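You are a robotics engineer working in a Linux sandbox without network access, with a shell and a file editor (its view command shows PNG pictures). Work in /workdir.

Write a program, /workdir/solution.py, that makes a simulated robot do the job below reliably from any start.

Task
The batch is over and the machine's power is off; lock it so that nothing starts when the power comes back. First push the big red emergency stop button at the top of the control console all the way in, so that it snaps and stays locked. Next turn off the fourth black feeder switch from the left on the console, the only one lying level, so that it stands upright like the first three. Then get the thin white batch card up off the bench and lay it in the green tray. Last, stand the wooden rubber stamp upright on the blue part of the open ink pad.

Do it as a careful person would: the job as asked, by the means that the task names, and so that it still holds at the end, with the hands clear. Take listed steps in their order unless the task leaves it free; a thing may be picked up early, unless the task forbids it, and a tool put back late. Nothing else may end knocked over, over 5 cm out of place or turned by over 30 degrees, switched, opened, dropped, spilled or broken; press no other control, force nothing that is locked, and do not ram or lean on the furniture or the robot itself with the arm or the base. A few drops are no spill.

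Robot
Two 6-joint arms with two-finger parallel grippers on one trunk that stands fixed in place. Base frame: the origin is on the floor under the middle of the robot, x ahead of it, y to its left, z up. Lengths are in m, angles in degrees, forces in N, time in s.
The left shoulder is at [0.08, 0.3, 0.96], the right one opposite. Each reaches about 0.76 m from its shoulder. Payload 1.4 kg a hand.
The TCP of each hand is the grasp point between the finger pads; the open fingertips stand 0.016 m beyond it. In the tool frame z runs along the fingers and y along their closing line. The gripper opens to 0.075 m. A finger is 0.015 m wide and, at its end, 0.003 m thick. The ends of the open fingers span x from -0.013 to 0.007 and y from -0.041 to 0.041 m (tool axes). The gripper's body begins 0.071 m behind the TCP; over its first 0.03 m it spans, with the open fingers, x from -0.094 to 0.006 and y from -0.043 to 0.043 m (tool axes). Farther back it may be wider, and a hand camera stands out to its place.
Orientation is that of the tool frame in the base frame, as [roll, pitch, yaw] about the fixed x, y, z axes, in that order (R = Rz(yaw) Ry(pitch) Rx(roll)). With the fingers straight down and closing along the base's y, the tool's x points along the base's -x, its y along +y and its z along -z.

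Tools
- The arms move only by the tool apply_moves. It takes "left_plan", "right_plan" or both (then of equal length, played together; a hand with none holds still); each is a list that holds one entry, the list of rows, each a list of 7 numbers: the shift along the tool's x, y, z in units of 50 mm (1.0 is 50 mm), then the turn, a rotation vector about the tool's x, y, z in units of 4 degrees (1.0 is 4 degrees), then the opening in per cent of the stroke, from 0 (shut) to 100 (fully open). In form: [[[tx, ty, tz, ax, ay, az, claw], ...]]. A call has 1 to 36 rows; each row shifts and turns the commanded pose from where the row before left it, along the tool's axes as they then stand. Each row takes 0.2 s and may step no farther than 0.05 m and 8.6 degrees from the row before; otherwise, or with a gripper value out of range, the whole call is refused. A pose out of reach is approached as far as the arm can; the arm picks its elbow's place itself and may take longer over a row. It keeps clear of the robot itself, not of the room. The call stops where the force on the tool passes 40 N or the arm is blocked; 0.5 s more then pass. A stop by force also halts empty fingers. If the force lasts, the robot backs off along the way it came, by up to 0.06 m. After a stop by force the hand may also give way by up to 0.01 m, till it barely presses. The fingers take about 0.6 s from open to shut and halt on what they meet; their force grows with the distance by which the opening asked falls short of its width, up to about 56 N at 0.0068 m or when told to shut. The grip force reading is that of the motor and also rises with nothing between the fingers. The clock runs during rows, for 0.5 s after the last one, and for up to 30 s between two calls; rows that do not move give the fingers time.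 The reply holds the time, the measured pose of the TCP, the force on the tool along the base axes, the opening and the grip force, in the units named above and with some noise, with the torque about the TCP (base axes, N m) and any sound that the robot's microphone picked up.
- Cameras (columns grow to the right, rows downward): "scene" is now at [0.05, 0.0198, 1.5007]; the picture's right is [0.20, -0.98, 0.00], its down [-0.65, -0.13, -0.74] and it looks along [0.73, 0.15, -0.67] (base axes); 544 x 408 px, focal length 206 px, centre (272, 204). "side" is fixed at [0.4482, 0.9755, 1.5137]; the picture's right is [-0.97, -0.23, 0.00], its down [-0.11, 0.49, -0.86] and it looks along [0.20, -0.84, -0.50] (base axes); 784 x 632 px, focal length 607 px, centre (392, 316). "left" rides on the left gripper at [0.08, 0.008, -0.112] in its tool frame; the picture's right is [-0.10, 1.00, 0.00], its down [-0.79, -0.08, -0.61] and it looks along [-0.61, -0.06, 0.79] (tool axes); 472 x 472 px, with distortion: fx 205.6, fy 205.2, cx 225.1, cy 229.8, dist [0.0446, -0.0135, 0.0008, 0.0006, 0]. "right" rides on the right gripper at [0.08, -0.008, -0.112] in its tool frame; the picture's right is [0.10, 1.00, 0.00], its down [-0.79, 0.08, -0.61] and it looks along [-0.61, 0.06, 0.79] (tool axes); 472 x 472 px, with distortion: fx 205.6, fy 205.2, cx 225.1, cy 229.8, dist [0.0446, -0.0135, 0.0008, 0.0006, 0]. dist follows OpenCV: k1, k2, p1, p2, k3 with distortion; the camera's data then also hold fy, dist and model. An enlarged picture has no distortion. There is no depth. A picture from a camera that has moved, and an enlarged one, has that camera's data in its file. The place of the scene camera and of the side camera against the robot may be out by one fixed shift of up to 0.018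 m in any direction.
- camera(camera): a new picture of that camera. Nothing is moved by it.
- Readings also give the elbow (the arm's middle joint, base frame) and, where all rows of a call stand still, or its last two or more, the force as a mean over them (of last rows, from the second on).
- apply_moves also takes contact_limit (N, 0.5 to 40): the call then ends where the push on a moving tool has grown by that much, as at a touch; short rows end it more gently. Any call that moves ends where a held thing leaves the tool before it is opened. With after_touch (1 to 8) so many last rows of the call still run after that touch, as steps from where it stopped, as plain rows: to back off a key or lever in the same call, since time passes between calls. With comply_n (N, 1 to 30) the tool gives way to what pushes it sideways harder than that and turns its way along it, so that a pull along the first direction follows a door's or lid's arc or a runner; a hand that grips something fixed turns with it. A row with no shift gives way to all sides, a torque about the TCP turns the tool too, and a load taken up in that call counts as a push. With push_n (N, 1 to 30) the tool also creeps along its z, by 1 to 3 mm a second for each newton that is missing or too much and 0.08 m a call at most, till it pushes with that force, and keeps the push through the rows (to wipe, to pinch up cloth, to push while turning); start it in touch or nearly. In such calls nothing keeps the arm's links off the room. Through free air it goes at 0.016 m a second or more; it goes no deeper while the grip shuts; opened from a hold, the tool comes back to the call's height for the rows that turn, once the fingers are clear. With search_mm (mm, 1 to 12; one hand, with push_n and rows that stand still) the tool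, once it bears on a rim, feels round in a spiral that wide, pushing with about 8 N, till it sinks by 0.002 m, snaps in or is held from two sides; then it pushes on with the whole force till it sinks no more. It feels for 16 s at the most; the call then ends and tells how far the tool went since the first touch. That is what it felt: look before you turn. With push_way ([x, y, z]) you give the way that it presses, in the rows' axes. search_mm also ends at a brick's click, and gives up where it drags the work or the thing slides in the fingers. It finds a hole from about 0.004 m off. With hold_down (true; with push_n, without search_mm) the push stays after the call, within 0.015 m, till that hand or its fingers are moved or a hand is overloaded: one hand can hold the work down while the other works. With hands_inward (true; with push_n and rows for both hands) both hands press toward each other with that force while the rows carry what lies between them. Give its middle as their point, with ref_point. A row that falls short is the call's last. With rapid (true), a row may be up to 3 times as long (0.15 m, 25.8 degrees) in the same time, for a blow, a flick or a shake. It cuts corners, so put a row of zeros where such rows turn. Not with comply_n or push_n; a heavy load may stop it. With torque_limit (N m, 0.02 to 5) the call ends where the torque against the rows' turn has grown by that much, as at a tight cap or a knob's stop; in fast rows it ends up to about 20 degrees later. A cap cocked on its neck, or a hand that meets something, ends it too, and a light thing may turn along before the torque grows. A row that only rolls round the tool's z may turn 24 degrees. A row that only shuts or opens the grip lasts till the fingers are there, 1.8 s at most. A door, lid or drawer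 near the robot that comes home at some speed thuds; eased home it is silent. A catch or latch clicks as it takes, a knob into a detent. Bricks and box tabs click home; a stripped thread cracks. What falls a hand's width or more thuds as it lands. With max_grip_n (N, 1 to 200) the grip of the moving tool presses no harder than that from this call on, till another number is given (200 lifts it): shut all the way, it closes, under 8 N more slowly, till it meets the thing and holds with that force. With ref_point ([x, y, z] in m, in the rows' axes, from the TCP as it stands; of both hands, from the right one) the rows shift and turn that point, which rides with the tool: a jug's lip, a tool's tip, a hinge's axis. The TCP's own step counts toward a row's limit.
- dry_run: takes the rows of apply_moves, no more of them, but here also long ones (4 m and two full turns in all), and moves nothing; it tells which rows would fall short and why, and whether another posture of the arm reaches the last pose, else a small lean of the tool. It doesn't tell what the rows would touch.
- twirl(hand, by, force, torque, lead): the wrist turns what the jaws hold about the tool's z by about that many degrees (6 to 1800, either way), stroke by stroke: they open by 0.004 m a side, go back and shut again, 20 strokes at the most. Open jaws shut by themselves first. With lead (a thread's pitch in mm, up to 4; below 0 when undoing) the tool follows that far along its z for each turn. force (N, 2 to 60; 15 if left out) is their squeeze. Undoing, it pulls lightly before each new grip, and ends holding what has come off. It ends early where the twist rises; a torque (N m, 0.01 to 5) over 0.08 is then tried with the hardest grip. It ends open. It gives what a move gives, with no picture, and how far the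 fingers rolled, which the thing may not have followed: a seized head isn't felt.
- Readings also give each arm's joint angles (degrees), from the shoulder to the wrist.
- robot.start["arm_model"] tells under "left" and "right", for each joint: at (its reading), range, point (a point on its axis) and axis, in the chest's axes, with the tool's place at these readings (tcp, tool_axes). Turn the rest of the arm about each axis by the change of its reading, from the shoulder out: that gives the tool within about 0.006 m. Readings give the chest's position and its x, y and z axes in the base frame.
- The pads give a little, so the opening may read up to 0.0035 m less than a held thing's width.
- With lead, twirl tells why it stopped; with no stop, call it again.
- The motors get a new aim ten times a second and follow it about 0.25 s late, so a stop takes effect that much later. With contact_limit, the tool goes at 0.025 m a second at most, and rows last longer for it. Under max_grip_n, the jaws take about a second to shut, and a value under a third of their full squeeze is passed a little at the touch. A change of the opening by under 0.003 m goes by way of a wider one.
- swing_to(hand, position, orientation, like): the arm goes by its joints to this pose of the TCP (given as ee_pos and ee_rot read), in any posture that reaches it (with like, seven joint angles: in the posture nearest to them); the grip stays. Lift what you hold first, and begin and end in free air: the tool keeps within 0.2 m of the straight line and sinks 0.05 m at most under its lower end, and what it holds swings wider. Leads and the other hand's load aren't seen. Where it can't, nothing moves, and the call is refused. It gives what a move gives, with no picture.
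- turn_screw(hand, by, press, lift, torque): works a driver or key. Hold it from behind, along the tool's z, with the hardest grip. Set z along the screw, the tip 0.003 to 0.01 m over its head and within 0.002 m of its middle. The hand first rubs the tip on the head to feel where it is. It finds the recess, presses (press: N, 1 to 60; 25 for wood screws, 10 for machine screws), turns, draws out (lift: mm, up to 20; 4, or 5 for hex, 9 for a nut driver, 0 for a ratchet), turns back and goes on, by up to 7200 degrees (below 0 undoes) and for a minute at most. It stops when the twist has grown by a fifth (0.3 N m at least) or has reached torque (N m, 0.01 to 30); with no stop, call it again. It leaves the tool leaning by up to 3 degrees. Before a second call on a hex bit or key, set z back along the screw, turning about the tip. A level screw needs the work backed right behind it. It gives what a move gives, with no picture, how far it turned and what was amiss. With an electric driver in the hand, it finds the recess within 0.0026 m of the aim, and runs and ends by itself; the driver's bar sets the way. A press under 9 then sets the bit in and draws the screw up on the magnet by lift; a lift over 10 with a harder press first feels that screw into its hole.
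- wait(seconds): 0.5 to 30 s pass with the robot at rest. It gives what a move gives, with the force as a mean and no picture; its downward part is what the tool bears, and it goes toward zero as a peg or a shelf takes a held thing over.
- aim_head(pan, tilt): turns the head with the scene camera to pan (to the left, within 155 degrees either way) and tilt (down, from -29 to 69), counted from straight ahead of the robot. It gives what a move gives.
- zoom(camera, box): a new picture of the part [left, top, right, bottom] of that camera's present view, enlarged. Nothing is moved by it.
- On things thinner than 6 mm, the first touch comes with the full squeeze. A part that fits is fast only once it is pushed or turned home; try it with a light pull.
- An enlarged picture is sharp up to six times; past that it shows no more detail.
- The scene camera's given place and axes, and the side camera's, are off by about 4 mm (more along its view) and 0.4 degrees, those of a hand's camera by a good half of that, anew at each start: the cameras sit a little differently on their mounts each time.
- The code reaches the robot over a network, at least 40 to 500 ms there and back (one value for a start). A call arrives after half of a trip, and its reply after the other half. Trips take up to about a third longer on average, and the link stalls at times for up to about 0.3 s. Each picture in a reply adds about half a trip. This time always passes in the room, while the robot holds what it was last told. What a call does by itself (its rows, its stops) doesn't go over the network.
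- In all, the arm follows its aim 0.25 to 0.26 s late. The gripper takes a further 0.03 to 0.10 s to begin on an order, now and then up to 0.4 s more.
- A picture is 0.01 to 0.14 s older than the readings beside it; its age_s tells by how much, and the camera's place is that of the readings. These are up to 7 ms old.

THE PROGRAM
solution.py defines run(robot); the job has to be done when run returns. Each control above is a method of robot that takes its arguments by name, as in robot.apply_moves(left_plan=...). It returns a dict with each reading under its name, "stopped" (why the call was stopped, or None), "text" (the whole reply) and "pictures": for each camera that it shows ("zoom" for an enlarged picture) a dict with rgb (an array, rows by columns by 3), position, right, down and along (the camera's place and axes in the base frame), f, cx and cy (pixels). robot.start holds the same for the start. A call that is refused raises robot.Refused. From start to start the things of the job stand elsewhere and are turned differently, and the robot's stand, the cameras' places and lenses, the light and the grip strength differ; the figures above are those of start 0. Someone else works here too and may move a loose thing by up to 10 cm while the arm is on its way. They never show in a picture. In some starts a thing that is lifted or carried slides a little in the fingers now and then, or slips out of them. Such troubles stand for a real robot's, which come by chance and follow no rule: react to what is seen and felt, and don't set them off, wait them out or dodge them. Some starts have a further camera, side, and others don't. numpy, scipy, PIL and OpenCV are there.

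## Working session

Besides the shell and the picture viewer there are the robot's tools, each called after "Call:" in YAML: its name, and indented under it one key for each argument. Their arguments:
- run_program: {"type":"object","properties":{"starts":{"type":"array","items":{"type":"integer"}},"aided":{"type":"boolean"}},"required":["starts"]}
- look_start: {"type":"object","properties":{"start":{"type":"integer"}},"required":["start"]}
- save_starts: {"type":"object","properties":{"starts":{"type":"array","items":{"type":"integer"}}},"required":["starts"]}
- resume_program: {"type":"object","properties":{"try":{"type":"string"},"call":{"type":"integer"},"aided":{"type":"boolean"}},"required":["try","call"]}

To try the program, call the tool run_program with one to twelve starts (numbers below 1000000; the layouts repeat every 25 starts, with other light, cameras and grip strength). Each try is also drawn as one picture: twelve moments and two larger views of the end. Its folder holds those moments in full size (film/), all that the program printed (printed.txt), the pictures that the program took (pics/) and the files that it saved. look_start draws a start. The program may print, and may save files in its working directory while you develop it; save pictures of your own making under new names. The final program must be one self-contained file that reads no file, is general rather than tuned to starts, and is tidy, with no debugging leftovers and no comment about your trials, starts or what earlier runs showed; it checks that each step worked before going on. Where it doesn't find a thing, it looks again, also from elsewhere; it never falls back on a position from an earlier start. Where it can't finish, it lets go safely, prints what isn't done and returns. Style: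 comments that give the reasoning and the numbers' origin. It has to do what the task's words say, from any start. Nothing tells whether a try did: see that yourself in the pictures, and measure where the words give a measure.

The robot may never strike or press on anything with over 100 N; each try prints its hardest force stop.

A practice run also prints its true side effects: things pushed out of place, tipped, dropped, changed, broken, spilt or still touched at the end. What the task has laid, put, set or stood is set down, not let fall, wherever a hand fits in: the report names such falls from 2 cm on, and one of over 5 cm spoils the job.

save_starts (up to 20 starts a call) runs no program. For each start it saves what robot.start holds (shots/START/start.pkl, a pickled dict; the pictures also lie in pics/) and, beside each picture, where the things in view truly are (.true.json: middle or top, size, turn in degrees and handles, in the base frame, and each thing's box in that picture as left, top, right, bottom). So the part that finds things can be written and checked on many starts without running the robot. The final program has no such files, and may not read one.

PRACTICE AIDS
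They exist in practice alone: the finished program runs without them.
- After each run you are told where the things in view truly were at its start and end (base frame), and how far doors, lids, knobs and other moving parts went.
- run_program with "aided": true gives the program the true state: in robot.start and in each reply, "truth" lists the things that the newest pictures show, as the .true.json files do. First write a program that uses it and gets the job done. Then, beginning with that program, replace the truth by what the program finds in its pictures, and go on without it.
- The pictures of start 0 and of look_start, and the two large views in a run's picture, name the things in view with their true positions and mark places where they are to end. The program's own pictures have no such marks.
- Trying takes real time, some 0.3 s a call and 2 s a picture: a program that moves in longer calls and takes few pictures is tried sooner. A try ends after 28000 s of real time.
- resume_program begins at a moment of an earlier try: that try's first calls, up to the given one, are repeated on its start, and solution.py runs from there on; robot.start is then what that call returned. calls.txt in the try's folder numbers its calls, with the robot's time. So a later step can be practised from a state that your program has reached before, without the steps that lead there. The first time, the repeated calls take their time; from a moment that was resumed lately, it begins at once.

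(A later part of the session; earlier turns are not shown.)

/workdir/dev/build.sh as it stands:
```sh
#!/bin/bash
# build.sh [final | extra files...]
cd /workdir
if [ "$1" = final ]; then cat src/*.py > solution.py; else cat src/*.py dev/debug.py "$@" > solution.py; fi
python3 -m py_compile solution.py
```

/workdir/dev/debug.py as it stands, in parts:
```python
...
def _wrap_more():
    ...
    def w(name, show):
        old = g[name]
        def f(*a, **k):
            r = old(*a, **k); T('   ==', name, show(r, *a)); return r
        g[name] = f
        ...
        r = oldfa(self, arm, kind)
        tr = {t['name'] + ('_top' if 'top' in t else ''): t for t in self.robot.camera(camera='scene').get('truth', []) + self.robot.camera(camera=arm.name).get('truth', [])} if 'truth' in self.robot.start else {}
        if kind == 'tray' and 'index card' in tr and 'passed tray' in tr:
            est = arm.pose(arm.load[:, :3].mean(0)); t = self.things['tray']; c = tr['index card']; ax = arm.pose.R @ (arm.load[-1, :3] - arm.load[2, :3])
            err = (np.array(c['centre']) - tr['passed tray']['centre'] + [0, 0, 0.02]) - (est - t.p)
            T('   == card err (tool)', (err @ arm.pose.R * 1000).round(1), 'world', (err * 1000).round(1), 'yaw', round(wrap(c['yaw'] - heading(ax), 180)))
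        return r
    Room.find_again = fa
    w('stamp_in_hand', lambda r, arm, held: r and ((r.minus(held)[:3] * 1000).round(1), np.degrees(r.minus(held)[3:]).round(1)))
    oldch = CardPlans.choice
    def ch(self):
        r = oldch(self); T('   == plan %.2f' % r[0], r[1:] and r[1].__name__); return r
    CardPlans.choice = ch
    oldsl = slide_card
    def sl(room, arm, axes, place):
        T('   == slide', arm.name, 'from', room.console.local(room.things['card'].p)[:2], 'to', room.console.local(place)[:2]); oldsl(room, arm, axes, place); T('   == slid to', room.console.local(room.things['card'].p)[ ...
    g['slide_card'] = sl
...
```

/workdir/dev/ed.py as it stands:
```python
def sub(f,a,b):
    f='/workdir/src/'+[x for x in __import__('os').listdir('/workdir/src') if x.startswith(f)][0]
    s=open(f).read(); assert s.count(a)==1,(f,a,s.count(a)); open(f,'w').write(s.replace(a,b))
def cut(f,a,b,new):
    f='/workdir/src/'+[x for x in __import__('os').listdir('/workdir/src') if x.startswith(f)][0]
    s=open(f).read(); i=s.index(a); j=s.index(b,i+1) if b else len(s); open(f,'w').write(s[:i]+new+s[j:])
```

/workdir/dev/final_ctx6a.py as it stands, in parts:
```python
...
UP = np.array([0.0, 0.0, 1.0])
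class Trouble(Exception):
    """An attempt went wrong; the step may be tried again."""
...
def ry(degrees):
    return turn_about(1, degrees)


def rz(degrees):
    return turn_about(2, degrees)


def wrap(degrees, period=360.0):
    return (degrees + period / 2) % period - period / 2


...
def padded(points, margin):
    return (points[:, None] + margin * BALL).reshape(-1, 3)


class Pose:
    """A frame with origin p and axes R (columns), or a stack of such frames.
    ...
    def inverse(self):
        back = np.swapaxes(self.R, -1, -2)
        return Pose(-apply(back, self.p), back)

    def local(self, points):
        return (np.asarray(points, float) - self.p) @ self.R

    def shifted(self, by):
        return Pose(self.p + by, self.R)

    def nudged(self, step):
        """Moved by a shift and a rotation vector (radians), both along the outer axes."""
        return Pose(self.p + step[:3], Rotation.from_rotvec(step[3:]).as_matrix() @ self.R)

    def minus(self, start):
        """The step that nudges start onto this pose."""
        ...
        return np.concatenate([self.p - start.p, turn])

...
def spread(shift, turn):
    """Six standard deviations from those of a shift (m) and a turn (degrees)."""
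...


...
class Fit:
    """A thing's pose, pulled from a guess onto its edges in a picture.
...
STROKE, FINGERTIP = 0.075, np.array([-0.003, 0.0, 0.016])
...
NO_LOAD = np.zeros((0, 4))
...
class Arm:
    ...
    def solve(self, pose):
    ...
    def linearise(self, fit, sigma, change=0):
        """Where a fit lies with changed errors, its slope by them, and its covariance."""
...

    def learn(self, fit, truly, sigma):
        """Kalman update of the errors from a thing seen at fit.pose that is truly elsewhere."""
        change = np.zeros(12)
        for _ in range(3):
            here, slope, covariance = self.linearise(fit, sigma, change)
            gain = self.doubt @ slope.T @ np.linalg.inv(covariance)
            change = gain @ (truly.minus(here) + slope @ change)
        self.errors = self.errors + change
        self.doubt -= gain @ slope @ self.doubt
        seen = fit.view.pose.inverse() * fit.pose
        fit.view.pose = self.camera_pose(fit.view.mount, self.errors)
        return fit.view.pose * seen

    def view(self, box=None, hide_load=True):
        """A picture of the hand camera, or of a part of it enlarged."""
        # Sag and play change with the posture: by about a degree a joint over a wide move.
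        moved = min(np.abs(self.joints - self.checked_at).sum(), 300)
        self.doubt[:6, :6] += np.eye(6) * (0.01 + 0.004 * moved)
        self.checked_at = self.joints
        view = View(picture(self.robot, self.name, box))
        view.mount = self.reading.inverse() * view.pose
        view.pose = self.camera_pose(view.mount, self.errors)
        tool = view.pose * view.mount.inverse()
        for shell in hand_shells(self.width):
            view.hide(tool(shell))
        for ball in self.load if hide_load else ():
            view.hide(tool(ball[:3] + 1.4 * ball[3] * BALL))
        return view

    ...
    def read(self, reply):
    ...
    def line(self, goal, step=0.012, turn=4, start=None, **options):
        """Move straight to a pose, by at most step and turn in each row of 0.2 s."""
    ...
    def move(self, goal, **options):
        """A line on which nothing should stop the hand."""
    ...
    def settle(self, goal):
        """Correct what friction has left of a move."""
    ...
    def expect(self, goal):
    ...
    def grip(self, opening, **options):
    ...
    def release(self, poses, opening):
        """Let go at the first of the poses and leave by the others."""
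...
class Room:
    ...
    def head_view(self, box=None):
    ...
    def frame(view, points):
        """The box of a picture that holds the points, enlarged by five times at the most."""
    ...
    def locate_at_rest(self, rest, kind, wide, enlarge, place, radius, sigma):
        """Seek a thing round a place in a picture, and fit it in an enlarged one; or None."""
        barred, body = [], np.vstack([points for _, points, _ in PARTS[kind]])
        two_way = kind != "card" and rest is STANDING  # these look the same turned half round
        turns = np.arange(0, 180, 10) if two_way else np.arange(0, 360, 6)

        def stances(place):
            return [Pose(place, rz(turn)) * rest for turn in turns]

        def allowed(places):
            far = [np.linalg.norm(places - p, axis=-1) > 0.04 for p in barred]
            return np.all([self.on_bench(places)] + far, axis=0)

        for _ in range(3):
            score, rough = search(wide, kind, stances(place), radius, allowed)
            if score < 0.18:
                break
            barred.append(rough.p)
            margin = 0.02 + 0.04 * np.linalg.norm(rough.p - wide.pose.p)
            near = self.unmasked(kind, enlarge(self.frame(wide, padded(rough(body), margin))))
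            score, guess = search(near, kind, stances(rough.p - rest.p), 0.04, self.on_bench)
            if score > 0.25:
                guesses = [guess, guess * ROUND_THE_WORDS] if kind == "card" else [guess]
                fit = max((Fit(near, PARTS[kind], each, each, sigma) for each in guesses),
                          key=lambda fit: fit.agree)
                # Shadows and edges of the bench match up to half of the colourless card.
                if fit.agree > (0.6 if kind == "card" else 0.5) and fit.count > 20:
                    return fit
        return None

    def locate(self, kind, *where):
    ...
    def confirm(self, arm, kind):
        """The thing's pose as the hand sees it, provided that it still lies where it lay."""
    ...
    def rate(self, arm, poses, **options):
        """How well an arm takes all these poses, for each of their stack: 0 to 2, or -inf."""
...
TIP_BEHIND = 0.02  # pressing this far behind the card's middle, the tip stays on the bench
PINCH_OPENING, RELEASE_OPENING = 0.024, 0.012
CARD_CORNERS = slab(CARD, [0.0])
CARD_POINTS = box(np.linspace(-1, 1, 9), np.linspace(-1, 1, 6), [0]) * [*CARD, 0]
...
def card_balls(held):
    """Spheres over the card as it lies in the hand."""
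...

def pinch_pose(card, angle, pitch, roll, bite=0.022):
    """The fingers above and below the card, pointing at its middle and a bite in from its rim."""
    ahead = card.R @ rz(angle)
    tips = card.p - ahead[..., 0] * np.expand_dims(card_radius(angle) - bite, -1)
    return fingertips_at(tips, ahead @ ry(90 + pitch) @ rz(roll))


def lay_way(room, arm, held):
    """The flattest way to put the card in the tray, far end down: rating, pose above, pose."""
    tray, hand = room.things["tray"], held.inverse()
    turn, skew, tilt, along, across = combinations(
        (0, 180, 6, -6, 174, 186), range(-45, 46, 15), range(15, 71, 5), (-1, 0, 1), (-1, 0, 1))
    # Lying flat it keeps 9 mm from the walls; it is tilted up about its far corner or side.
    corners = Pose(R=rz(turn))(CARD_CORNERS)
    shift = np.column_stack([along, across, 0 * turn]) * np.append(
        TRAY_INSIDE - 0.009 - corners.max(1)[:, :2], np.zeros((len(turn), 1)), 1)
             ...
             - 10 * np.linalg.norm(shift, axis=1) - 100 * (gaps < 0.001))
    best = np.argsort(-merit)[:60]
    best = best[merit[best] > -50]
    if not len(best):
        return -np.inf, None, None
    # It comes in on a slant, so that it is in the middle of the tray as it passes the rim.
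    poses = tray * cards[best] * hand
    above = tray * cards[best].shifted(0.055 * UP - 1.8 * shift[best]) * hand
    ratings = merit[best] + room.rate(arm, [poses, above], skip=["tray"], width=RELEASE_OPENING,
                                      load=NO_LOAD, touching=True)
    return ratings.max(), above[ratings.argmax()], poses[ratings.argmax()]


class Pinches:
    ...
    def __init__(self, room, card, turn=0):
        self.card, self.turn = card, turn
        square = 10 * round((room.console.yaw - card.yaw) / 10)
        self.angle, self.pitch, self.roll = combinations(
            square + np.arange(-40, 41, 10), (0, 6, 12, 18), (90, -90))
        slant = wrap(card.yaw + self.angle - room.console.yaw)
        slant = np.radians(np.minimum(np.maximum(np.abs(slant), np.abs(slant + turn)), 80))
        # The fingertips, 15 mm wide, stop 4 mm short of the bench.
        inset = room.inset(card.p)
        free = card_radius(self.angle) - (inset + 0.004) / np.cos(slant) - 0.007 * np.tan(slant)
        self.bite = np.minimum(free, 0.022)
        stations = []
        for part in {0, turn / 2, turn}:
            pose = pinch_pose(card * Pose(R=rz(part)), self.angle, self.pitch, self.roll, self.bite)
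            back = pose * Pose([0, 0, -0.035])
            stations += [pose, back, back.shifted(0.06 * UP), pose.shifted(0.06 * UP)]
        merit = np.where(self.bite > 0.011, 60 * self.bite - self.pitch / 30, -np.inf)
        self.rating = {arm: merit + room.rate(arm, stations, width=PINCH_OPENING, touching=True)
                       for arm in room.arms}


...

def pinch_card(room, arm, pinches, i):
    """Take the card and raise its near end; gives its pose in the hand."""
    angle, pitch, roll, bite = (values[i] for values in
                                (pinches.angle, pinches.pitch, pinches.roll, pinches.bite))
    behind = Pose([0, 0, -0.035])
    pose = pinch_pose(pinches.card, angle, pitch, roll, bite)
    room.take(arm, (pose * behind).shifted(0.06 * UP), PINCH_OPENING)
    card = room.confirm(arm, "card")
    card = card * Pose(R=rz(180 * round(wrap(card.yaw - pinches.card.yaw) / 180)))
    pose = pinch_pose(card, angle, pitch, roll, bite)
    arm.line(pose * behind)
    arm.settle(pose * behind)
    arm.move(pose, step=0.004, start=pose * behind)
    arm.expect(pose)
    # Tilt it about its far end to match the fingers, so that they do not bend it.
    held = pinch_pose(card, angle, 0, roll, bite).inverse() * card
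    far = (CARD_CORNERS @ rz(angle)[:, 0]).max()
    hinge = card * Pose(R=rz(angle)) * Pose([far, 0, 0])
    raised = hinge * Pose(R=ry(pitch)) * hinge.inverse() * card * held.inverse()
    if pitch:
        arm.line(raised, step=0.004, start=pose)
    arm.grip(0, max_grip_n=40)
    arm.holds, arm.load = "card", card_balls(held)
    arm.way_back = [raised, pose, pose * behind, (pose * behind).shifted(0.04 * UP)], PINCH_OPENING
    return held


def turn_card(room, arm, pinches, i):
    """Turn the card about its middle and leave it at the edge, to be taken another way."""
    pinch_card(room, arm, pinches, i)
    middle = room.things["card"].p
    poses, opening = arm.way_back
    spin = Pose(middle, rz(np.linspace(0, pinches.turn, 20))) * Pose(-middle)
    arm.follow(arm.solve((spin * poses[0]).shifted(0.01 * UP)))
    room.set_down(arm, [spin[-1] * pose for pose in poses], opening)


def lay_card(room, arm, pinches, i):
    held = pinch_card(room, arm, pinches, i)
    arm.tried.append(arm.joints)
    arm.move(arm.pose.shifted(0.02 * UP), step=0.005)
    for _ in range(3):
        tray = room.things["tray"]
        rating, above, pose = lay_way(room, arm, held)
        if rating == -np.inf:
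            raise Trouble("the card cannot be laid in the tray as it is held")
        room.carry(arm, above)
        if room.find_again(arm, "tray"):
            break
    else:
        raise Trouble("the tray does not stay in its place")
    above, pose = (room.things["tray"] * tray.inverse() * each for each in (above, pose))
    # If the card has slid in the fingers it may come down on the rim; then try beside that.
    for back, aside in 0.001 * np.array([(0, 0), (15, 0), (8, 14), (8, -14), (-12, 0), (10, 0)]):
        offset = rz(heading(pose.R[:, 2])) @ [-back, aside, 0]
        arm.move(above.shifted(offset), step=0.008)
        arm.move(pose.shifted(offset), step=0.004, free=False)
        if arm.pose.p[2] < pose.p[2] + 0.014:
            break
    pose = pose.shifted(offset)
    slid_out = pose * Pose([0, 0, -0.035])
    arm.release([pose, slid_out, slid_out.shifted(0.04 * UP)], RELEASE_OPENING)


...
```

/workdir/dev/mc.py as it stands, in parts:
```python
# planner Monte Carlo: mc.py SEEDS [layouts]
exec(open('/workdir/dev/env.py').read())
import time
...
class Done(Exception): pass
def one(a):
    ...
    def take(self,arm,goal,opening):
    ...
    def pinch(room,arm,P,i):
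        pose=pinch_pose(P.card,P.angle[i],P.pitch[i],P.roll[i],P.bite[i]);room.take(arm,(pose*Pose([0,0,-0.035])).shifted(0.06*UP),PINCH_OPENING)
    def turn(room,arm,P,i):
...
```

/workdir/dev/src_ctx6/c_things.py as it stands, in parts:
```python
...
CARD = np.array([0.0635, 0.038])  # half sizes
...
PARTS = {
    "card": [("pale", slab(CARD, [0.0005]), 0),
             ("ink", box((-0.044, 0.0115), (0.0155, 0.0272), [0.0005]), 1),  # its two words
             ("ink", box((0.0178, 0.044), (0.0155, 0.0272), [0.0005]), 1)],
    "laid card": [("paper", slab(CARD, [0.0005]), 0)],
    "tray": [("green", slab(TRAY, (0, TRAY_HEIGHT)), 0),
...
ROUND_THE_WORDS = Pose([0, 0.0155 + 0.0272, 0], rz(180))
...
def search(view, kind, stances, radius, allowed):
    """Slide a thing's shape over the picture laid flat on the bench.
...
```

```bash
cd /workdir && cat > /tmp/e2.py <<'EOF'
import sys; sys.path.insert(0,'/workdir/dev')
from ed import *
cut('d_', '    def learn(self, fit, truly, sigma):', '    def view(self, box=None', '''    def learn(self, fit, truly, sigma):
        """Kalman update of the errors from a thing seen at fit.pose that is truly elsewhere.

        That pose is itself only known to sigma; gives the best estimate of it.
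        """
        change = np.zeros(12)
        for _ in range(3):
            here, slope, covariance = self.linearise(fit, sigma, change)
            pull = np.linalg.solve(covariance, truly.minus(here) + slope @ change)
            change = self.doubt @ slope.T @ pull
        self.errors = self.errors + change
        self.doubt -= self.doubt @ slope.T @ np.linalg.solve(covariance, slope @ self.doubt)
        return truly.nudged(-sigma ** 2 * pull)

''')
sub('e_', '''            if score > 0.25:
                guesses = [guess, guess * ROUND_THE_WORDS] if kind == "card" else [guess]
                fit = max((Fit(near, PARTS[kind], each, each, sigma) for each in guesses),
                          key=lambda fit: fit.agree)
                # Shadows and edges of the bench match up to half of the colourless card.
                if fit.agree > (0.6 if kind == "card" else 0.5) and fit.count > 20:
                    return fit
        return None
''', '''            fit = score > 0.25 and fit_thing(near, kind, guess, sigma)
            if fit:
                return fit
        return None
''')
s=open('/workdir/src/c_things.py').read().rstrip('\n')
open('/workdir/src/c_things.py','w').write(s+'''


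def fit_thing(view, kind, guess, sigma):
    """The fit of a loose thing from what the search gave; None if it does not match."""
    guesses = [guess, guess * ROUND_THE_WORDS] if kind == "card" else [guess]
    fit = max((Fit(view, PARTS[kind], each, each, sigma) for each in guesses),
              key=lambda fit: fit.agree)
    # Shadows and edges of the bench match up to half of the colourless card.
    return fit if fit.agree > (0.6 if kind == "card" else 0.5) and fit.count > 20 else None


''')
sub('g_', 'PINCH_OPENING, RELEASE_OPENING = 0.024, 0.012\n', '''# Open this far, the fingers pass the card's rim though friction leaves the hand 10 mm off.
PINCH_OPENING, RELEASE_OPENING = 0.032, 0.012
BITE, RUN_UP = 0.022, 0.035  # how far the fingers reach over the card, and from where they come
''')
sub('g_', 'roll, bite=0.022):', 'roll, bite=BITE):')
sub('g_', 'np.minimum(free, 0.022)', 'np.minimum(free, BITE)')
sub('g_', '''            pose = pinch_pose(card * Pose(R=rz(part)), self.angle, self.pitch, self.roll, self.bite)
            back = pose * Pose([0, 0, -0.035])
            stations += [pose, back, back.shifted(0.06 * UP), pose.shifted(0.06 * UP)]
''', '''            for bite in (self.bite, self.bite - RUN_UP):
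                pose = pinch_pose(card * Pose(R=rz(part)), self.angle, self.pitch, self.roll, bite)
                stations += [pose, pose.shifted(0.06 * UP)]
''')
sub('g_', '''    ratings = merit[best] + room.rate(arm, [poses, above], skip=["tray"], width=RELEASE_OPENING,
                                      load=NO_LOAD, touching=True)
''', '''    ratings = merit[best] + room.rate(arm, [above, *way_out(poses)], skip=["tray"],
                                      width=RELEASE_OPENING, load=NO_LOAD, touching=True)
''')
sub('g_', '''def lay_way(room, arm, held):''', '''def way_out(pose):
    """The poses by which the open fingers slide off the card and leave the tray."""
    slid_out = pose * Pose([0, 0, -BITE - 0.01])
    return [pose, slid_out, slid_out.shifted(0.025 * UP)]


def lay_way(room, arm, held):''')
sub('g_', '''    pose = pose.shifted(offset)
    slid_out = pose * Pose([0, 0, -0.035])
    arm.release([pose, slid_out, slid_out.shifted(0.04 * UP)], RELEASE_OPENING)
''', '''    arm.release(way_out(pose.shifted(offset)), RELEASE_OPENING)
''')
cut('g_', 'def pinch_card(room, arm, pinches, i):', 'def turn_card(', '''def card_in_hand(room, arm, held):
    """Measure with the head how the card lies in the fingers, which may have pushed it."""
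    planned = arm.pose * held
    view = room.head_view(room.frame(room.head_view(), padded(planned(CARD_CORNERS), 0.04)))
    stances = [planned * Pose(R=rz(turn)) for turn in range(0, 360, 6)]
    _, guess = search(view, "card", stances, 0.03, room.on_bench)
    fit = guess and fit_thing(view, "card", guess, spread((0.03, 0.03, 0.002), (1, 1, 30)))
    if not fit:  # the arm may hide it
        return held
    moved = planned.inverse() * fit.pose
    return held * Pose(moved.p * [1, 1, 0], rz(wrap(moved.yaw, 180)))


def pinch_card(room, arm, pinches, i):
    """Take the card and raise its near end; gives its pose in the hand."""
    angle, pitch, roll, bite = (values[i] for values in
                                (pinches.angle, pinches.pitch, pinches.roll, pinches.bite))
    back = pinch_pose(pinches.card, angle, pitch, roll, bite - RUN_UP)
    room.take(arm, back.shifted(0.06 * UP), PINCH_OPENING)
    card = room.confirm(arm, "card")
    card = card * Pose(R=rz(180 * round(wrap(card.yaw - pinches.card.yaw) / 180)))
    # Coming in level, the fingertips pass the rim equally far above and below it.
    back, pose = (pinch_pose(card, angle, pitch, roll, each) for each in (bite - RUN_UP, bite))
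    arm.line(back)
    arm.settle(back)
    arm.move(pose, step=0.004, start=back)
    arm.expect(pose)
    # Tilt it about its far end to match the fingers, so that they do not bend it.
    held = pinch_pose(card, angle, 0, roll, bite).inverse() * card
    far = (CARD_CORNERS @ rz(angle)[:, 0]).max()
    hinge = card * Pose(R=rz(angle)) * Pose([far, 0, 0])
    raised = hinge * Pose(R=ry(pitch)) * hinge.inverse() * card * held.inverse()
    if pitch:
        arm.line(raised, step=0.004, start=pose)
    arm.grip(0, max_grip_n=40)
    held = card_in_hand(room, arm, held)
    arm.holds, arm.load = "card", card_balls(held)
    arm.way_back = [raised, pose, back, back.shifted(0.04 * UP)], PINCH_OPENING
    if (CARD - np.abs(held.local(FINGERTIP)[:2])).min() < 0.004:
        raise Trouble("the fingers have only caught the card's rim")
    return held


''')
EOF
python3 /tmp/e2.py && sed -i 's/pose=pinch_pose(P.card,P.angle\[i\],P.pitch\[i\],P.roll\[i\],P.bite\[i\]);room.take(arm,(pose\*Pose(\[0,0,-0.035\])).shifted/pose=pinch_pose(P.card,P.angle[i],P.pitch[i],P.roll[i],P.bite[i]-RUN_UP);room.take(arm,pose.shifted/' dev/mc.py && dev/build.sh final && head -20 dev/env.py && time python3 dev/mc.py 0:4 > /tmp/mc.txt; grep -c ok /tmp/mc.txt; grep -e FAIL -e '!' /tmp/mc.txt; grep '^1 ' /tmp/mc.txt
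```

```text
import sys,glob,json,pickle,os
src=''.join(open(f).read() for f in sorted(glob.glob('/workdir/src/*.py')))
exec(compile(src,'src','exec'))
np.set_printoptions(precision=4,suppress=True,linewidth=170)
from PIL import Image
def load(path):
    d=json.load(open(path.replace('.png','.json')));d['rgb']=np.array(Image.open(path).convert('RGB'));return d
def true(s):
    T={}
    for f in glob.glob(f'/workdir/shots/{s%25}/pics/*.true.json'):
        for t in json.load(open(f))['things']:
            T[t['name']+('_top' if 'top' in t else '')]=t
    e=T['emergency stop'];n=np.array(e['axis']);n=n/np.linalg.norm(n)
    o={'console':Pose(np.array(e['centre'])+0.03*n,rz(np.degrees(np.arctan2(n[1],n[0]))))}
    for k,name in (('card','index card'),('tray','passed tray'),('stamp','rubber stamp'),('pad','ink pad_top')):
        t=T[name];c=t.get('centre',t.get('top'));o[k]=Pose([c[0],c[1],0.88],rz(t['yaw']))
    return o
def rect(v,pose,x0,x1,y0,y1,res,z=0):
    X,Y=np.meshgrid(np.arange(x0,x1,res*np.sign(x1-x0)),np.arange(y0,y1,res*np.sign(y1-y0)))
    P=np.stack([X,Y,np.full(X.shape,z)],-1)
100
1 0 ok Sl-3,+21 Sl+0,+12 Tl-35/p18 Ll/p18 b17 2.4 0.3 26s
1 1 ok Sl-6,-7 Lr/p18 b22 2.0 -0.5 2s
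1 2 ok Sl-5,+0 Lr/p6 b17 2.0 0.3 2s
1 3 ok Sl-8,-22 Ll/p18 b22 1.4 -0.3 10s
real	3m19.357s
user	6m30.095s
sys	0m2.216s
```

```bash
cd /workdir && cat > dev/x5.py <<'EOF'
STEPS = STEPS[2:3]
EOF
python3 - <<'EOF'
s=open('/workdir/dev/debug.py').read()
s=s.replace("    w('stamp_in_hand',", "    w('card_in_hand', lambda r, room, arm, held: 'hidden' if r is held else ((r.minus(held)[:3] * 1000).round(1), np.degrees(r.minus(held)[3:]).round(1), 'bite %.0f' % (1000 * (CARD - np.abs(r.local(FINGERTIP)[:2])).min())))\n    w('stamp_in_hand',")
open('/workdir/dev/debug.py','w').write(s)
EOF
dev/build.sh dev/x5.py
```

```text
(no output)
```

Call:
run_program:
  starts: [101,126,112,113,114,115,116,117]
  aided: true

```text
start 101: the program ran to its end; ended at 202 s after 122 calls; force stops 0; side effects: none; picture: runs/037_start101/film.png
truly, at the start (base frame, m): emergency stop middle [0.738, 0.22, 1.175], slid to 0.0 (shut 0.0, open 0.008); end cap feeder switch middle [0.757, 0.317, 1.015], turned to 90.0 degrees (shut 0.0, open 90.0); index card middle [0.349, 0.188, 0.88], turned 121.0 degrees; passed tray middle [0.545, 0.098, 0.9], turned -5.0 degrees; rubber stamp middle [0.476, 0.25, 0.919], turned 121.0 degrees; ink pad top [0.569, 0.435, 0.894], turned -174.0 degrees; ink pad middle [0.573, 0.399, 0.888], turned -174.0 degrees; kitchen scale middle [0.65, -0.46, 0.889], turned -90.0 degrees
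truly, at the end (base frame, m): emergency stop middle [0.738, 0.22, 1.175], slid to 0.0 (shut 0.0, open 0.008); end cap feeder switch middle [0.757, 0.317, 1.015], turned to 90.0 degrees (shut 0.0, open 90.0); index card middle [0.545, 0.107, 0.883], turned 171.0 degrees; passed tray middle [0.545, 0.098, 0.9], turned -5.0 degrees; rubber stamp middle [0.476, 0.25, 0.919], turned 121.0 degrees; ink pad top [0.569, 0.435, 0.894], turned -174.0 degrees
truly, parts that move: emergency stop slides from 0 (shut) to 8 (open) mm: 0 at the start, 0 to 0 on the way, 0 at the end; end cap feeder switch turns from 0 (shut) to 90 (open) degrees: 90 at the start, 90 to 90 on the way, 90 at the end; valve body feeder switch turns from 0 (shut) to 90 (open) degrees: 0 at the start, 0 to 0 on the way, 0 at the end; index button slides from 0 (shut) to 4 (open) mm: -0 at the start, -0 to -0 on the way, -0 at the end; stop button slides from 0 (shut) to 4 (open) mm: -0 at the start, -0 to -0 on the way, -0 at the end; slides button slides from 0 (shut) to 4 (open) mm: -0 at the start, -0 to -0 on the way, -0 at the end; main housing feeder switch turns from 0 (shut) to 90 (open) degrees: 0 at the start, 0 to 0 on the way, 0 at the end; start button slides from 0 (shut) to 4 (open) mm: -0 at the start, -0 to -0 on the way, -0 at the end
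All four steps are done.

start 126: the program ran to its end; ended at 202 s after 148 calls; force stops 0; side effects: none; picture: runs/037_start126/film.png
truly, at the start (base frame, m): emergency stop middle [0.738, 0.22, 1.175], slid to 0.0 (shut 0.0, open 0.008); end cap feeder switch middle [0.757, 0.317, 1.015], turned to 90.0 degrees (shut 0.0, open 90.0); index card middle [0.349, 0.188, 0.88], turned 121.0 degrees; passed tray middle [0.545, 0.098, 0.9], turned -5.0 degrees; rubber stamp middle [0.476, 0.25, 0.919], turned 121.0 degrees; ink pad top [0.569, 0.435, 0.894], turned -174.0 degrees; kitchen scale tare button middle [0.564, -0.515, 0.899], slid to -0.0 (shut 0.0, open 0.002); ink pad middle [0.573, 0.399, 0.888], turned -174.0 degrees; kitchen scale middle [0.65, -0.46, 0.889], turned -90.0 degrees
truly, at the end (base frame, m): emergency stop middle [0.738, 0.22, 1.175], slid to 0.0 (shut 0.0, open 0.008); end cap feeder switch middle [0.757, 0.317, 1.015], turned to 90.0 degrees (shut 0.0, open 90.0); index card middle [0.546, 0.098, 0.883], turned 168.0 degrees; passed tray middle [0.545, 0.098, 0.9], turned -5.0 degrees; rubber stamp middle [0.476, 0.25, 0.919], turned 121.0 degrees; ink pad top [0.569, 0.435, 0.894], turned -174.0 degrees
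truly, parts that move: emergency stop slides from 0 (shut) to 8 (open) mm: 0 at the start, 0 to 0 on the way, 0 at the end; end cap feeder switch turns from 0 (shut) to 90 (open) degrees: 90 at the start, 90 to 90 on the way, 90 at the end; kitchen scale tare button slides from 0 (shut) to 2 (open) mm: -0 at the start, -0 to -0 on the way, -0 at the end; valve body feeder switch turns from 0 (shut) to 90 (open) degrees: 0 at the start, 0 to 0 on the way, 0 at the end; index button slides from 0 (shut) to 4 (open) mm: -0 at the start, -0 to -0 on the way, -0 at the end; stop button slides from 0 (shut) to 4 (open) mm: -0 at the start, -0 to -0 on the way, -0 at the end; main housing feeder switch turns from 0 (shut) to 90 (open) degrees: 0 at the start, 0 to 0 on the way, 0 at the end; slides button slides from 0 (shut) to 4 (open) mm: -0 at the start, -0 to -0 on the way, -0 at the end
All four steps are done.

start 112: the program ran to its end; ended at 176 s after 111 calls; force stops 0; side effects: none; picture: runs/037_start112/film.png
truly, at the start (base frame, m): emergency stop middle [0.788, 0.22, 1.175], slid to 0.0 (shut 0.0, open 0.008); end cap feeder switch middle [0.807, 0.317, 1.015], turned to 90.0 degrees (shut 0.0, open 90.0); index card middle [0.467, 0.252, 0.88], turned 137.0 degrees; passed tray middle [0.614, -0.013, 0.9], turned -26.0 degrees; rubber stamp middle [0.638, 0.129, 0.919], turned -100.0 degrees; ink pad top [0.579, 0.403, 0.894], turned -171.0 degrees; ink pad middle [0.585, 0.367, 0.888], turned -171.0 degrees; tools drawer middle [0.581, 0.22, 0.766], slid to 0.0 (shut 0.0, open 0.4); keys drawer middle [0.581, 0.22, 0.651], slid to 0.0 (shut 0.0, open 0.4); kitchen scale tare button middle [0.614, -0.515, 0.899],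 slid to -0.0 (shut 0.0, open 0.002); kitchen scale middle [0.7, -0.46, 0.889], turned -90.0 degrees
truly, at the end (base frame, m): emergency stop middle [0.788, 0.22, 1.175], slid to 0.0 (shut 0.0, open 0.008); end cap feeder switch middle [0.807, 0.317, 1.015], turned to 90.0 degrees (shut 0.0, open 90.0); index card middle [0.617, 0.0, 0.883], turned 152.0 degrees; passed tray middle [0.614, -0.013, 0.9], turned -26.0 degrees; rubber stamp middle [0.638, 0.129, 0.919], turned -100.0 degrees; ink pad top [0.579, 0.403, 0.894], turned -171.0 degrees
truly, parts that move: emergency stop slides from 0 (shut) to 8 (open) mm: 0 at the start, 0 to 0 on the way, 0 at the end; end cap feeder switch turns from 0 (shut) to 90 (open) degrees: 90 at the start, 90 to 90 on the way, 90 at the end; tools drawer slides from 0 (shut) to 400 (open) mm: 0 at the start, 0 to 0 on the way, 0 at the end; keys drawer slides from 0 (shut) to 400 (open) mm: 0 at the start, 0 to 0 on the way, 0 at the end; kitchen scale tare button slides from 0 (shut) to 2 (open) mm: -0 at the start, -0 to -0 on the way, -0 at the end; index button slides from 0 (shut) to 4 (open) mm: -0 at the start, -0 to -0 on the way, -0 at the end; valve body feeder switch turns from 0 (shut) to 90 (open) degrees: 0 at the start, 0 to 0 on the way, 0 at the end; stop button slides from 0 (shut) to 4 (open) mm: -0 at the start, -0 to -0 on the way, -0 at the end
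All four steps are done.

start 113: the program ran to its end; ended at 239 s after 134 calls; force stops 0; side effects: none; picture: runs/037_start113/film.png
truly, at the start (base frame, m): emergency stop middle [0.788, 0.22, 1.175], slid to 0.0 (shut 0.0, open 0.008); end cap feeder switch middle [0.807, 0.317, 1.015], turned to 90.0 degrees (shut 0.0, open 90.0); index card middle [0.47, 0.096, 0.88], turned 32.0 degrees; passed tray middle [0.638, -0.021, 0.9], turned -89.0 degrees; rubber stamp middle [0.629, 0.252, 0.919], turned 88.0 degrees; ink pad top [0.383, 0.288, 0.894], turned 2.0 degrees; ink pad middle [0.382, 0.324, 0.888], turned 2.0 degrees; tools drawer middle [0.581, 0.22, 0.766], slid to 0.0 (shut 0.0, open 0.4); kitchen scale tare button middle [0.614, -0.515, 0.899], slid to -0.0 (shut 0.0, open 0.002); keys drawer middle [0.581, 0.22, 0.651], slid to 0.0 (shut 0.0, open 0.4); kitchen scale middle [0.7, -0.46, 0.889], turned -90.0 degrees
truly, at the end (base frame, m): emergency stop middle [0.788, 0.22, 1.175], slid to 0.0 (shut 0.0, open 0.008); end cap feeder switch middle [0.807, 0.317, 1.015], turned to 90.0 degrees (shut 0.0, open 90.0); index card middle [0.645, -0.021, 0.883], turned 93.0 degrees; passed tray middle [0.638, -0.021, 0.9], turned -89.0 degrees; rubber stamp middle [0.629, 0.252, 0.919], turned 88.0 degrees; ink pad top [0.383, 0.288, 0.894], turned 2.0 degrees; ink pad middle [0.382, 0.324, 0.888], turned 2.0 degrees
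truly, parts that move: emergency stop slides from 0 (shut) to 8 (open) mm: 0 at the start, 0 to 0 on the way, 0 at the end; end cap feeder switch turns from 0 (shut) to 90 (open) degrees: 90 at the start, 90 to 90 on the way, 90 at the end; tools drawer slides from 0 (shut) to 400 (open) mm: 0 at the start, 0 to 0 on the way, 0 at the end; kitchen scale tare button slides from 0 (shut) to 2 (open) mm: -0 at the start, -0 to -0 on the way, -0 at the end; keys drawer slides from 0 (shut) to 400 (open) mm: 0 at the start, 0 to 0 on the way, 0 at the end; index button slides from 0 (shut) to 4 (open) mm: -0 at the start, -0 to -0 on the way, -0 at the end; valve body feeder switch turns from 0 (shut) to 90 (open) degrees: 0 at the start, 0 to 0 on the way, 0 at the end; stop button slides from 0 (shut) to 4 (open) mm: -0 at the start, -0 to -0 on the way, -0 at the end
All four steps are done.

start 114: the program ran to its end; ended at 263 s after 150 calls; force stops 0; side effects: none; picture: runs/037_start114/film.png
truly, at the start (base frame, m): emergency stop middle [0.738, -0.08, 1.175], slid to 0.0 (shut 0.0, open 0.008); end cap feeder switch middle [0.757, 0.017, 1.015], turned to 90.0 degrees (shut 0.0, open 90.0); index card middle [0.348, -0.087, 0.88], turned -63.0 degrees; passed tray middle [0.544, -0.399, 0.9], turned -28.0 degrees; rubber stamp middle [0.615, -0.116, 0.919], turned -29.0 degrees; ink pad top [0.395, 0.127, 0.894], turned 65.0 degrees; ink pad middle [0.362, 0.143, 0.888], turned 65.0 degrees
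truly, at the end (base frame, m): emergency stop middle [0.738, -0.08, 1.175], slid to 0.0 (shut 0.0, open 0.008); end cap feeder switch middle [0.757, 0.017, 1.015], turned to 90.0 degrees (shut 0.0, open 90.0); index card middle [0.548, -0.394, 0.883], turned -35.0 degrees; passed tray middle [0.544, -0.399, 0.9], turned -28.0 degrees; rubber stamp middle [0.615, -0.116, 0.919], turned -29.0 degrees; ink pad top [0.395, 0.127, 0.894], turned 65.0 degrees
truly, parts that move: emergency stop slides from 0 (shut) to 8 (open) mm: 0 at the start, 0 to 0 on the way, 0 at the end; end cap feeder switch turns from 0 (shut) to 90 (open) degrees: 90 at the start, 90 to 90 on the way, 90 at the end; start button slides from 0 (shut) to 4 (open) mm: -0 at the start, -0 to -0 on the way, -0 at the end; reset button slides from 0 (shut) to 4 (open) mm: -0 at the start, -0 to -0 on the way, -0 at the end; main housing feeder switch turns from 0 (shut) to 90 (open) degrees: 0 at the start, 0 to 0 on the way, 0 at the end; spare housing feeder switch turns from 0 (shut) to 90 (open) degrees: 0 at the start, 0 to 0 on the way, 0 at the end; stop button slides from 0 (shut) to 4 (open) mm: -0 at the start, -0 to -0 on the way, -0 at the end; valve body feeder switch turns from 0 (shut) to 90 (open) degrees: 0 at the start, 0 to 0 on the way, 0 at the end
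All four steps are done.

start 115: the program ran to its end; ended at 322 s after 184 calls; force stops 0; side effects: none; picture: runs/037_start115/film.png
truly, at the start (base frame, m): emergency stop middle [0.791, 0.253, 1.175], slid to 0.0 (shut 0.0, open 0.008); end cap feeder switch middle [0.736, 0.335, 1.015], turned to 90.0 degrees (shut 0.0, open 90.0); index card middle [0.595, -0.012, 0.88], turned 176.0 degrees; passed tray middle [0.79, -0.06, 0.9], turned 52.0 degrees; rubber stamp middle [0.704, 0.206, 0.919], turned -130.0 degrees; ink pad top [0.435, 0.108, 0.894], turned -60.0 degrees; main switch middle [0.606, 0.465, 0.932], turned to 0.0 degrees (shut 0.0, open 90.0); spare housing feeder switch middle [0.596, 0.475, 1.015], turned to 0.0 degrees (shut 0.0, open 90.0); main housing feeder switch middle [0.642, 0.429, 1.015], turned to 0.0 degrees (shut 0.0, open 90.0); ink pad middle [0.466, 0.126, 0.888], turned -60.0 degrees; reset button middle [0.599, 0.479, 1.085], slid to -0.0 (shut 0.0, open 0.004); air shut-off valve middle [0.692, 0.381, 0.932], turned to 90.0 degrees (shut 0.0, open 90.0); start button middle [0.646, 0.432, 1.085], slid to -0.0 (shut 0.0, open 0.004); valve body feeder switch middle [0.689, 0.382, 1.015], turned to 0.0 degrees (shut 0.0, open 90.0); stop button middle [0.692, 0.385, 1.085], slid to -0.0 (shut 0.0, open 0.004); pressure regulator middle [0.777, 0.296, 0.932], turned to 120.0 degrees (shut -120.0, open 120.0)
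truly, at the end (base frame, m): emergency stop middle [0.791, 0.253, 1.175], slid to 0.0 (shut 0.0, open 0.008); end cap feeder switch middle [0.736, 0.335, 1.015], turned to 90.0 degrees (shut 0.0, open 90.0); index card middle [0.802, -0.062, 0.883], turned -125.0 degrees; passed tray middle [0.79, -0.06, 0.9], turned 52.0 degrees; rubber stamp middle [0.704, 0.206, 0.919], turned -130.0 degrees; ink pad top [0.435, 0.108, 0.894], turned -60.0 degrees
truly, parts that move: emergency stop slides from 0 (shut) to 8 (open) mm: 0 at the start, 0 to 0 on the way, 0 at the end; end cap feeder switch turns from 0 (shut) to 90 (open) degrees: 90 at the start, 90 to 90 on the way, 90 at the end; main switch turns from 0 (shut) to 90 (open) degrees: 0 at the start, 0 to 0 on the way, 0 at the end; spare housing feeder switch turns from 0 (shut) to 90 (open) degrees: 0 at the start, 0 to 0 on the way, 0 at the end; main housing feeder switch turns from 0 (shut) to 90 (open) degrees: 0 at the start, 0 to 0 on the way, 0 at the end; reset button slides from 0 (shut) to 4 (open) mm: -0 at the start, -0 to -0 on the way, -0 at the end; air shut-off valve turns from 0 (shut) to 90 (open) degrees: 90 at the start, 90 to 90 on the way, 90 at the end; start button slides from 0 (shut) to 4 (open) mm: -0 at the start, -0 to -0 on the way, -0 at the end
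All four steps are done.

start 116: the program ran to its end; ended at 216 s after 131 calls; force stops 0; side effects: none; picture: runs/037_start116/film.png
truly, at the start (base frame, m): emergency stop middle [0.791, 0.253, 1.175], slid to 0.0 (shut 0.0, open 0.008); end cap feeder switch middle [0.736, 0.335, 1.015], turned to 90.0 degrees (shut 0.0, open 90.0); index card middle [0.576, -0.01, 0.88], turned -24.0 degrees; passed tray middle [0.692, -0.19, 0.9], turned 112.0 degrees; rubber stamp middle [0.642, 0.075, 0.919], turned -80.0 degrees; ink pad top [0.443, 0.244, 0.894], turned -32.0 degrees; ink pad middle [0.462, 0.275, 0.888], turned -32.0 degrees; main switch middle [0.606, 0.465, 0.932], turned to 0.0 degrees (shut 0.0, open 90.0); spare housing feeder switch middle [0.596, 0.475, 1.015], turned to 0.0 degrees (shut 0.0, open 90.0); main housing feeder switch middle [0.642, 0.429, 1.015], turned to 0.0 degrees (shut 0.0, open 90.0); reset button middle [0.599, 0.479, 1.085], slid to -0.0 (shut 0.0, open 0.004); air shut-off valve middle [0.692, 0.381, 0.932], turned to 90.0 degrees (shut 0.0, open 90.0); start button middle [0.646, 0.432, 1.085], slid to -0.0 (shut 0.0, open 0.004); valve body feeder switch middle [0.689, 0.382, 1.015], turned to 0.0 degrees (shut 0.0, open 90.0); stop button middle [0.692, 0.385, 1.085], slid to -0.0 (shut 0.0, open 0.004)
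truly, at the end (base frame, m): emergency stop middle [0.791, 0.253, 1.175], slid to 0.0 (shut 0.0, open 0.008); end cap feeder switch middle [0.736, 0.335, 1.015], turned to 90.0 degrees (shut 0.0, open 90.0); index card middle [0.7, -0.19, 0.883], turned -70.0 degrees; passed tray middle [0.692, -0.19, 0.9], turned 112.0 degrees; rubber stamp middle [0.642, 0.075, 0.919], turned -80.0 degrees; ink pad top [0.443, 0.244, 0.894], turned -32.0 degrees
truly, parts that move: emergency stop slides from 0 (shut) to 8 (open) mm: 0 at the start, 0 to 0 on the way, 0 at the end; end cap feeder switch turns from 0 (shut) to 90 (open) degrees: 90 at the start, 90 to 90 on the way, 90 at the end; main switch turns from 0 (shut) to 90 (open) degrees: 0 at the start, 0 to 0 on the way, 0 at the end; spare housing feeder switch turns from 0 (shut) to 90 (open) degrees: 0 at the start, 0 to 0 on the way, 0 at the end; main housing feeder switch turns from 0 (shut) to 90 (open) degrees: 0 at the start, 0 to 0 on the way, 0 at the end; reset button slides from 0 (shut) to 4 (open) mm: -0 at the start, -0 to -0 on the way, -0 at the end; air shut-off valve turns from 0 (shut) to 90 (open) degrees: 90 at the start, 90 to 90 on the way, 90 at the end; start button slides from 0 (shut) to 4 (open) mm: -0 at the start, -0 to -0 on the way, -0 at the end
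All four steps are done.

start 117: the program ran to its end; ended at 171 s after 122 calls; force stops 0; side effects: none; picture: runs/037_start117/film.png
truly, at the start (base frame, m): emergency stop middle [0.788, -0.23, 1.175], slid to 0.0 (shut 0.0, open 0.008); end cap feeder switch middle [0.807, -0.133, 1.015], turned to 90.0 degrees (shut 0.0, open 90.0); index card middle [0.441, -0.393, 0.88], turned -55.0 degrees; passed tray middle [0.637, -0.409, 0.9], turned -94.0 degrees; rubber stamp middle [0.696, -0.234, 0.919], turned -154.0 degrees; ink pad top [0.528, -0.072, 0.894], turned 52.0 degrees; tools drawer middle [0.581, -0.23, 0.766], slid to 0.0 (shut 0.0, open 0.4); ink pad middle [0.499, -0.05, 0.888], turned 52.0 degrees; keys drawer middle [0.581, -0.23, 0.651], slid to 0.0 (shut 0.0, open 0.4)
truly, at the end (base frame, m): emergency stop middle [0.788, -0.23, 1.175], slid to 0.0 (shut 0.0, open 0.008); end cap feeder switch middle [0.807, -0.133, 1.015], turned to 90.0 degrees (shut 0.0, open 90.0); index card middle [0.643, -0.408, 0.883], turned -102.0 degrees; passed tray middle [0.637, -0.409, 0.9], turned -94.0 degrees; rubber stamp middle [0.696, -0.234, 0.919], turned -154.0 degrees; ink pad top [0.528, -0.072, 0.894], turned 52.0 degrees
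truly, parts that move: emergency stop slides from 0 (shut) to 8 (open) mm: 0 at the start, 0 to 0 on the way, 0 at the end; end cap feeder switch turns from 0 (shut) to 90 (open) degrees: 90 at the start, 90 to 90 on the way, 90 at the end; tools drawer slides from 0 (shut) to 400 (open) mm: 0 at the start, 0 to 0 on the way, 0 at the end; keys drawer slides from 0 (shut) to 400 (open) mm: 0 at the start, 0 to 0 on the way, 0 at the end; reset button slides from 0 (shut) to 4 (open) mm: -0 at the start, -0 to -0 on the way, -0 at the end; spare housing feeder switch turns from 0 (shut) to 90 (open) degrees: 0 at the start, 0 to 0 on the way, 0 at the end; start button slides from 0 (shut) to 4 (open) mm: -0 at the start, -0 to -0 on the way, -0 at the end; main housing feeder switch turns from 0 (shut) to 90 (open) degrees: 0 at the start, 0 to 0 on the way, 0 at the end
All four steps are done.
```

```bash
cd /workdir && dev/build.sh final; for d in runs/037_*; do echo $d; grep -h -e '== pinch' -e 'card_in_hand' -e 'card err' -e '!!' -e '== lay' $d/trace.txt | sed 's/  */ /g; s/array//g; s/goal.*//' | cut -c1-120; done
```

```text
runs/037_start101
 == pinch left angle -130 pitch 18 roll 90 bite 0.022 turn 0 inset 0.017 rating 1.89
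 == card_in_hand (([ 1.8, -0. , 7.3]), ([ 0. , -0.9, -0. ]), 'bite 10')
 == lay 0.18 card [ 0. 10. 32.] tilt 40 
 == card err (tool) [ 4.3 -0.5 3.1] world [-0.4 3.7 -3.8] yaw 0
runs/037_start112
 == pinch right angle -120 pitch 6 roll 90 bite 0.019 turn 0 inset 0.017 rating 2.31
 == card_in_hand (([ 1.6, -0. , 2.4]), ([-0. , 3.5, 0. ]), 'bite 15')
 == lay 0.41 card [ 0. -10. 30.] tilt 40 
 == card err (tool) [ 5.7 -0.8 5.3] world [-0.2 5.7 -5.4] yaw -3
runs/037_start113
 == pinch right angle -60 pitch 18 roll -90 bite 0.02 turn 0 inset 0.013 rating 2.40
 == card_in_hand (([1.3, 0. , 3.7]), ([ 0. , 1.3, -0. ]), 'bite 14')
 == lay 0.49 card [ 0. -9. 28.] tilt 40 
 == card err (tool) [-0.2 -0.6 3.5] world [ 2.5 2. -1.5] yaw -1
runs/037_start114
 == pinch right angle 60 pitch 18 roll 90 bite 0.022 turn 0 inset 0.014 rating 2.63
 == card_in_hand (([ 4.4, -0. , 5.6]), ([ 0. , -2.4, -0. ]), 'bite 12')
 == lay 0.47 card [-1. -9. 29.] tilt 40 
 == card err (tool) [-2. 0.6 1.8] world [ 2.7 -0.7 0.1] yaw 1
runs/037_start115
 == pinch right angle -170 pitch 18 roll 90 bite 0.022 turn 35 inset 0.014 rating 2.72
 == card_in_hand (([ 0. , -0. , 1.8]), ([-0. , 0.5, 0. ]), 'bite 20')
 == pinch right angle 150 pitch 12 roll -90 bite 0.022 turn 0 inset 0.019 rating 2.75
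 == card_in_hand (([-0. , -0. , -0.6]), ([ 0. , 0.4, -0. ]), 'bite 13')
 == lay -0.04 card [ 3. -9. 34.] tilt 35 
 == card err (tool) [3.5 3. 9.2] world [ 6.5 1.6 -7.7] yaw 1
runs/037_start116
 == pinch right angle 70 pitch 12 roll 90 bite 0.021 turn 0 inset 0.015 rating 2.86
 == card_in_hand (([-0.2, -0. , 1.5]), ([ 0. , -0.9, -0. ]), 'bite 18')
 == lay 0.38 card [ -1. -10. 30.] tilt 40 
 == card err (tool) [-2.5 -2.5 5.7] world [ 3.2 -3. -5. ] yaw 0
runs/037_start117
 == pinch right angle 60 pitch 18 roll 90 bite 0.022 turn 0 inset 0.015 rating 2.72
 == card_in_hand (([ 2.4, -0. , 5.2]), ([ 0. , -1.3, -0. ]), 'bite 13')
 == lay 0.49 card [-1. -9. 28.] tilt 40 
 == card err (tool) [-0.7 1.6 -0.1] world [ 0.7 -0.6 1.5] yaw 1
runs/037_start126
 == pinch right angle -110 pitch 18 roll -90 bite 0.018 turn 0 inset 0.016 rating 2.03
 == card_in_hand (([-1.6, 0. , 3.2]), ([ 0. , 0.9, -0. ]), 'bite 14')
 == lay -0.15 card [ 2. 9. 30.] tilt 40 
 == card err (tool) [ 1.4 -2.9 -3.6] world [ 0.2 -1.2 4.6] yaw -2
```

```bash
cd /workdir && dev/build.sh final && cp solution.py dev/final_ctx6b.py && awk 'length>100{print FILENAME": "FNR": "length}' solution.py
```

```text
(no output)
```

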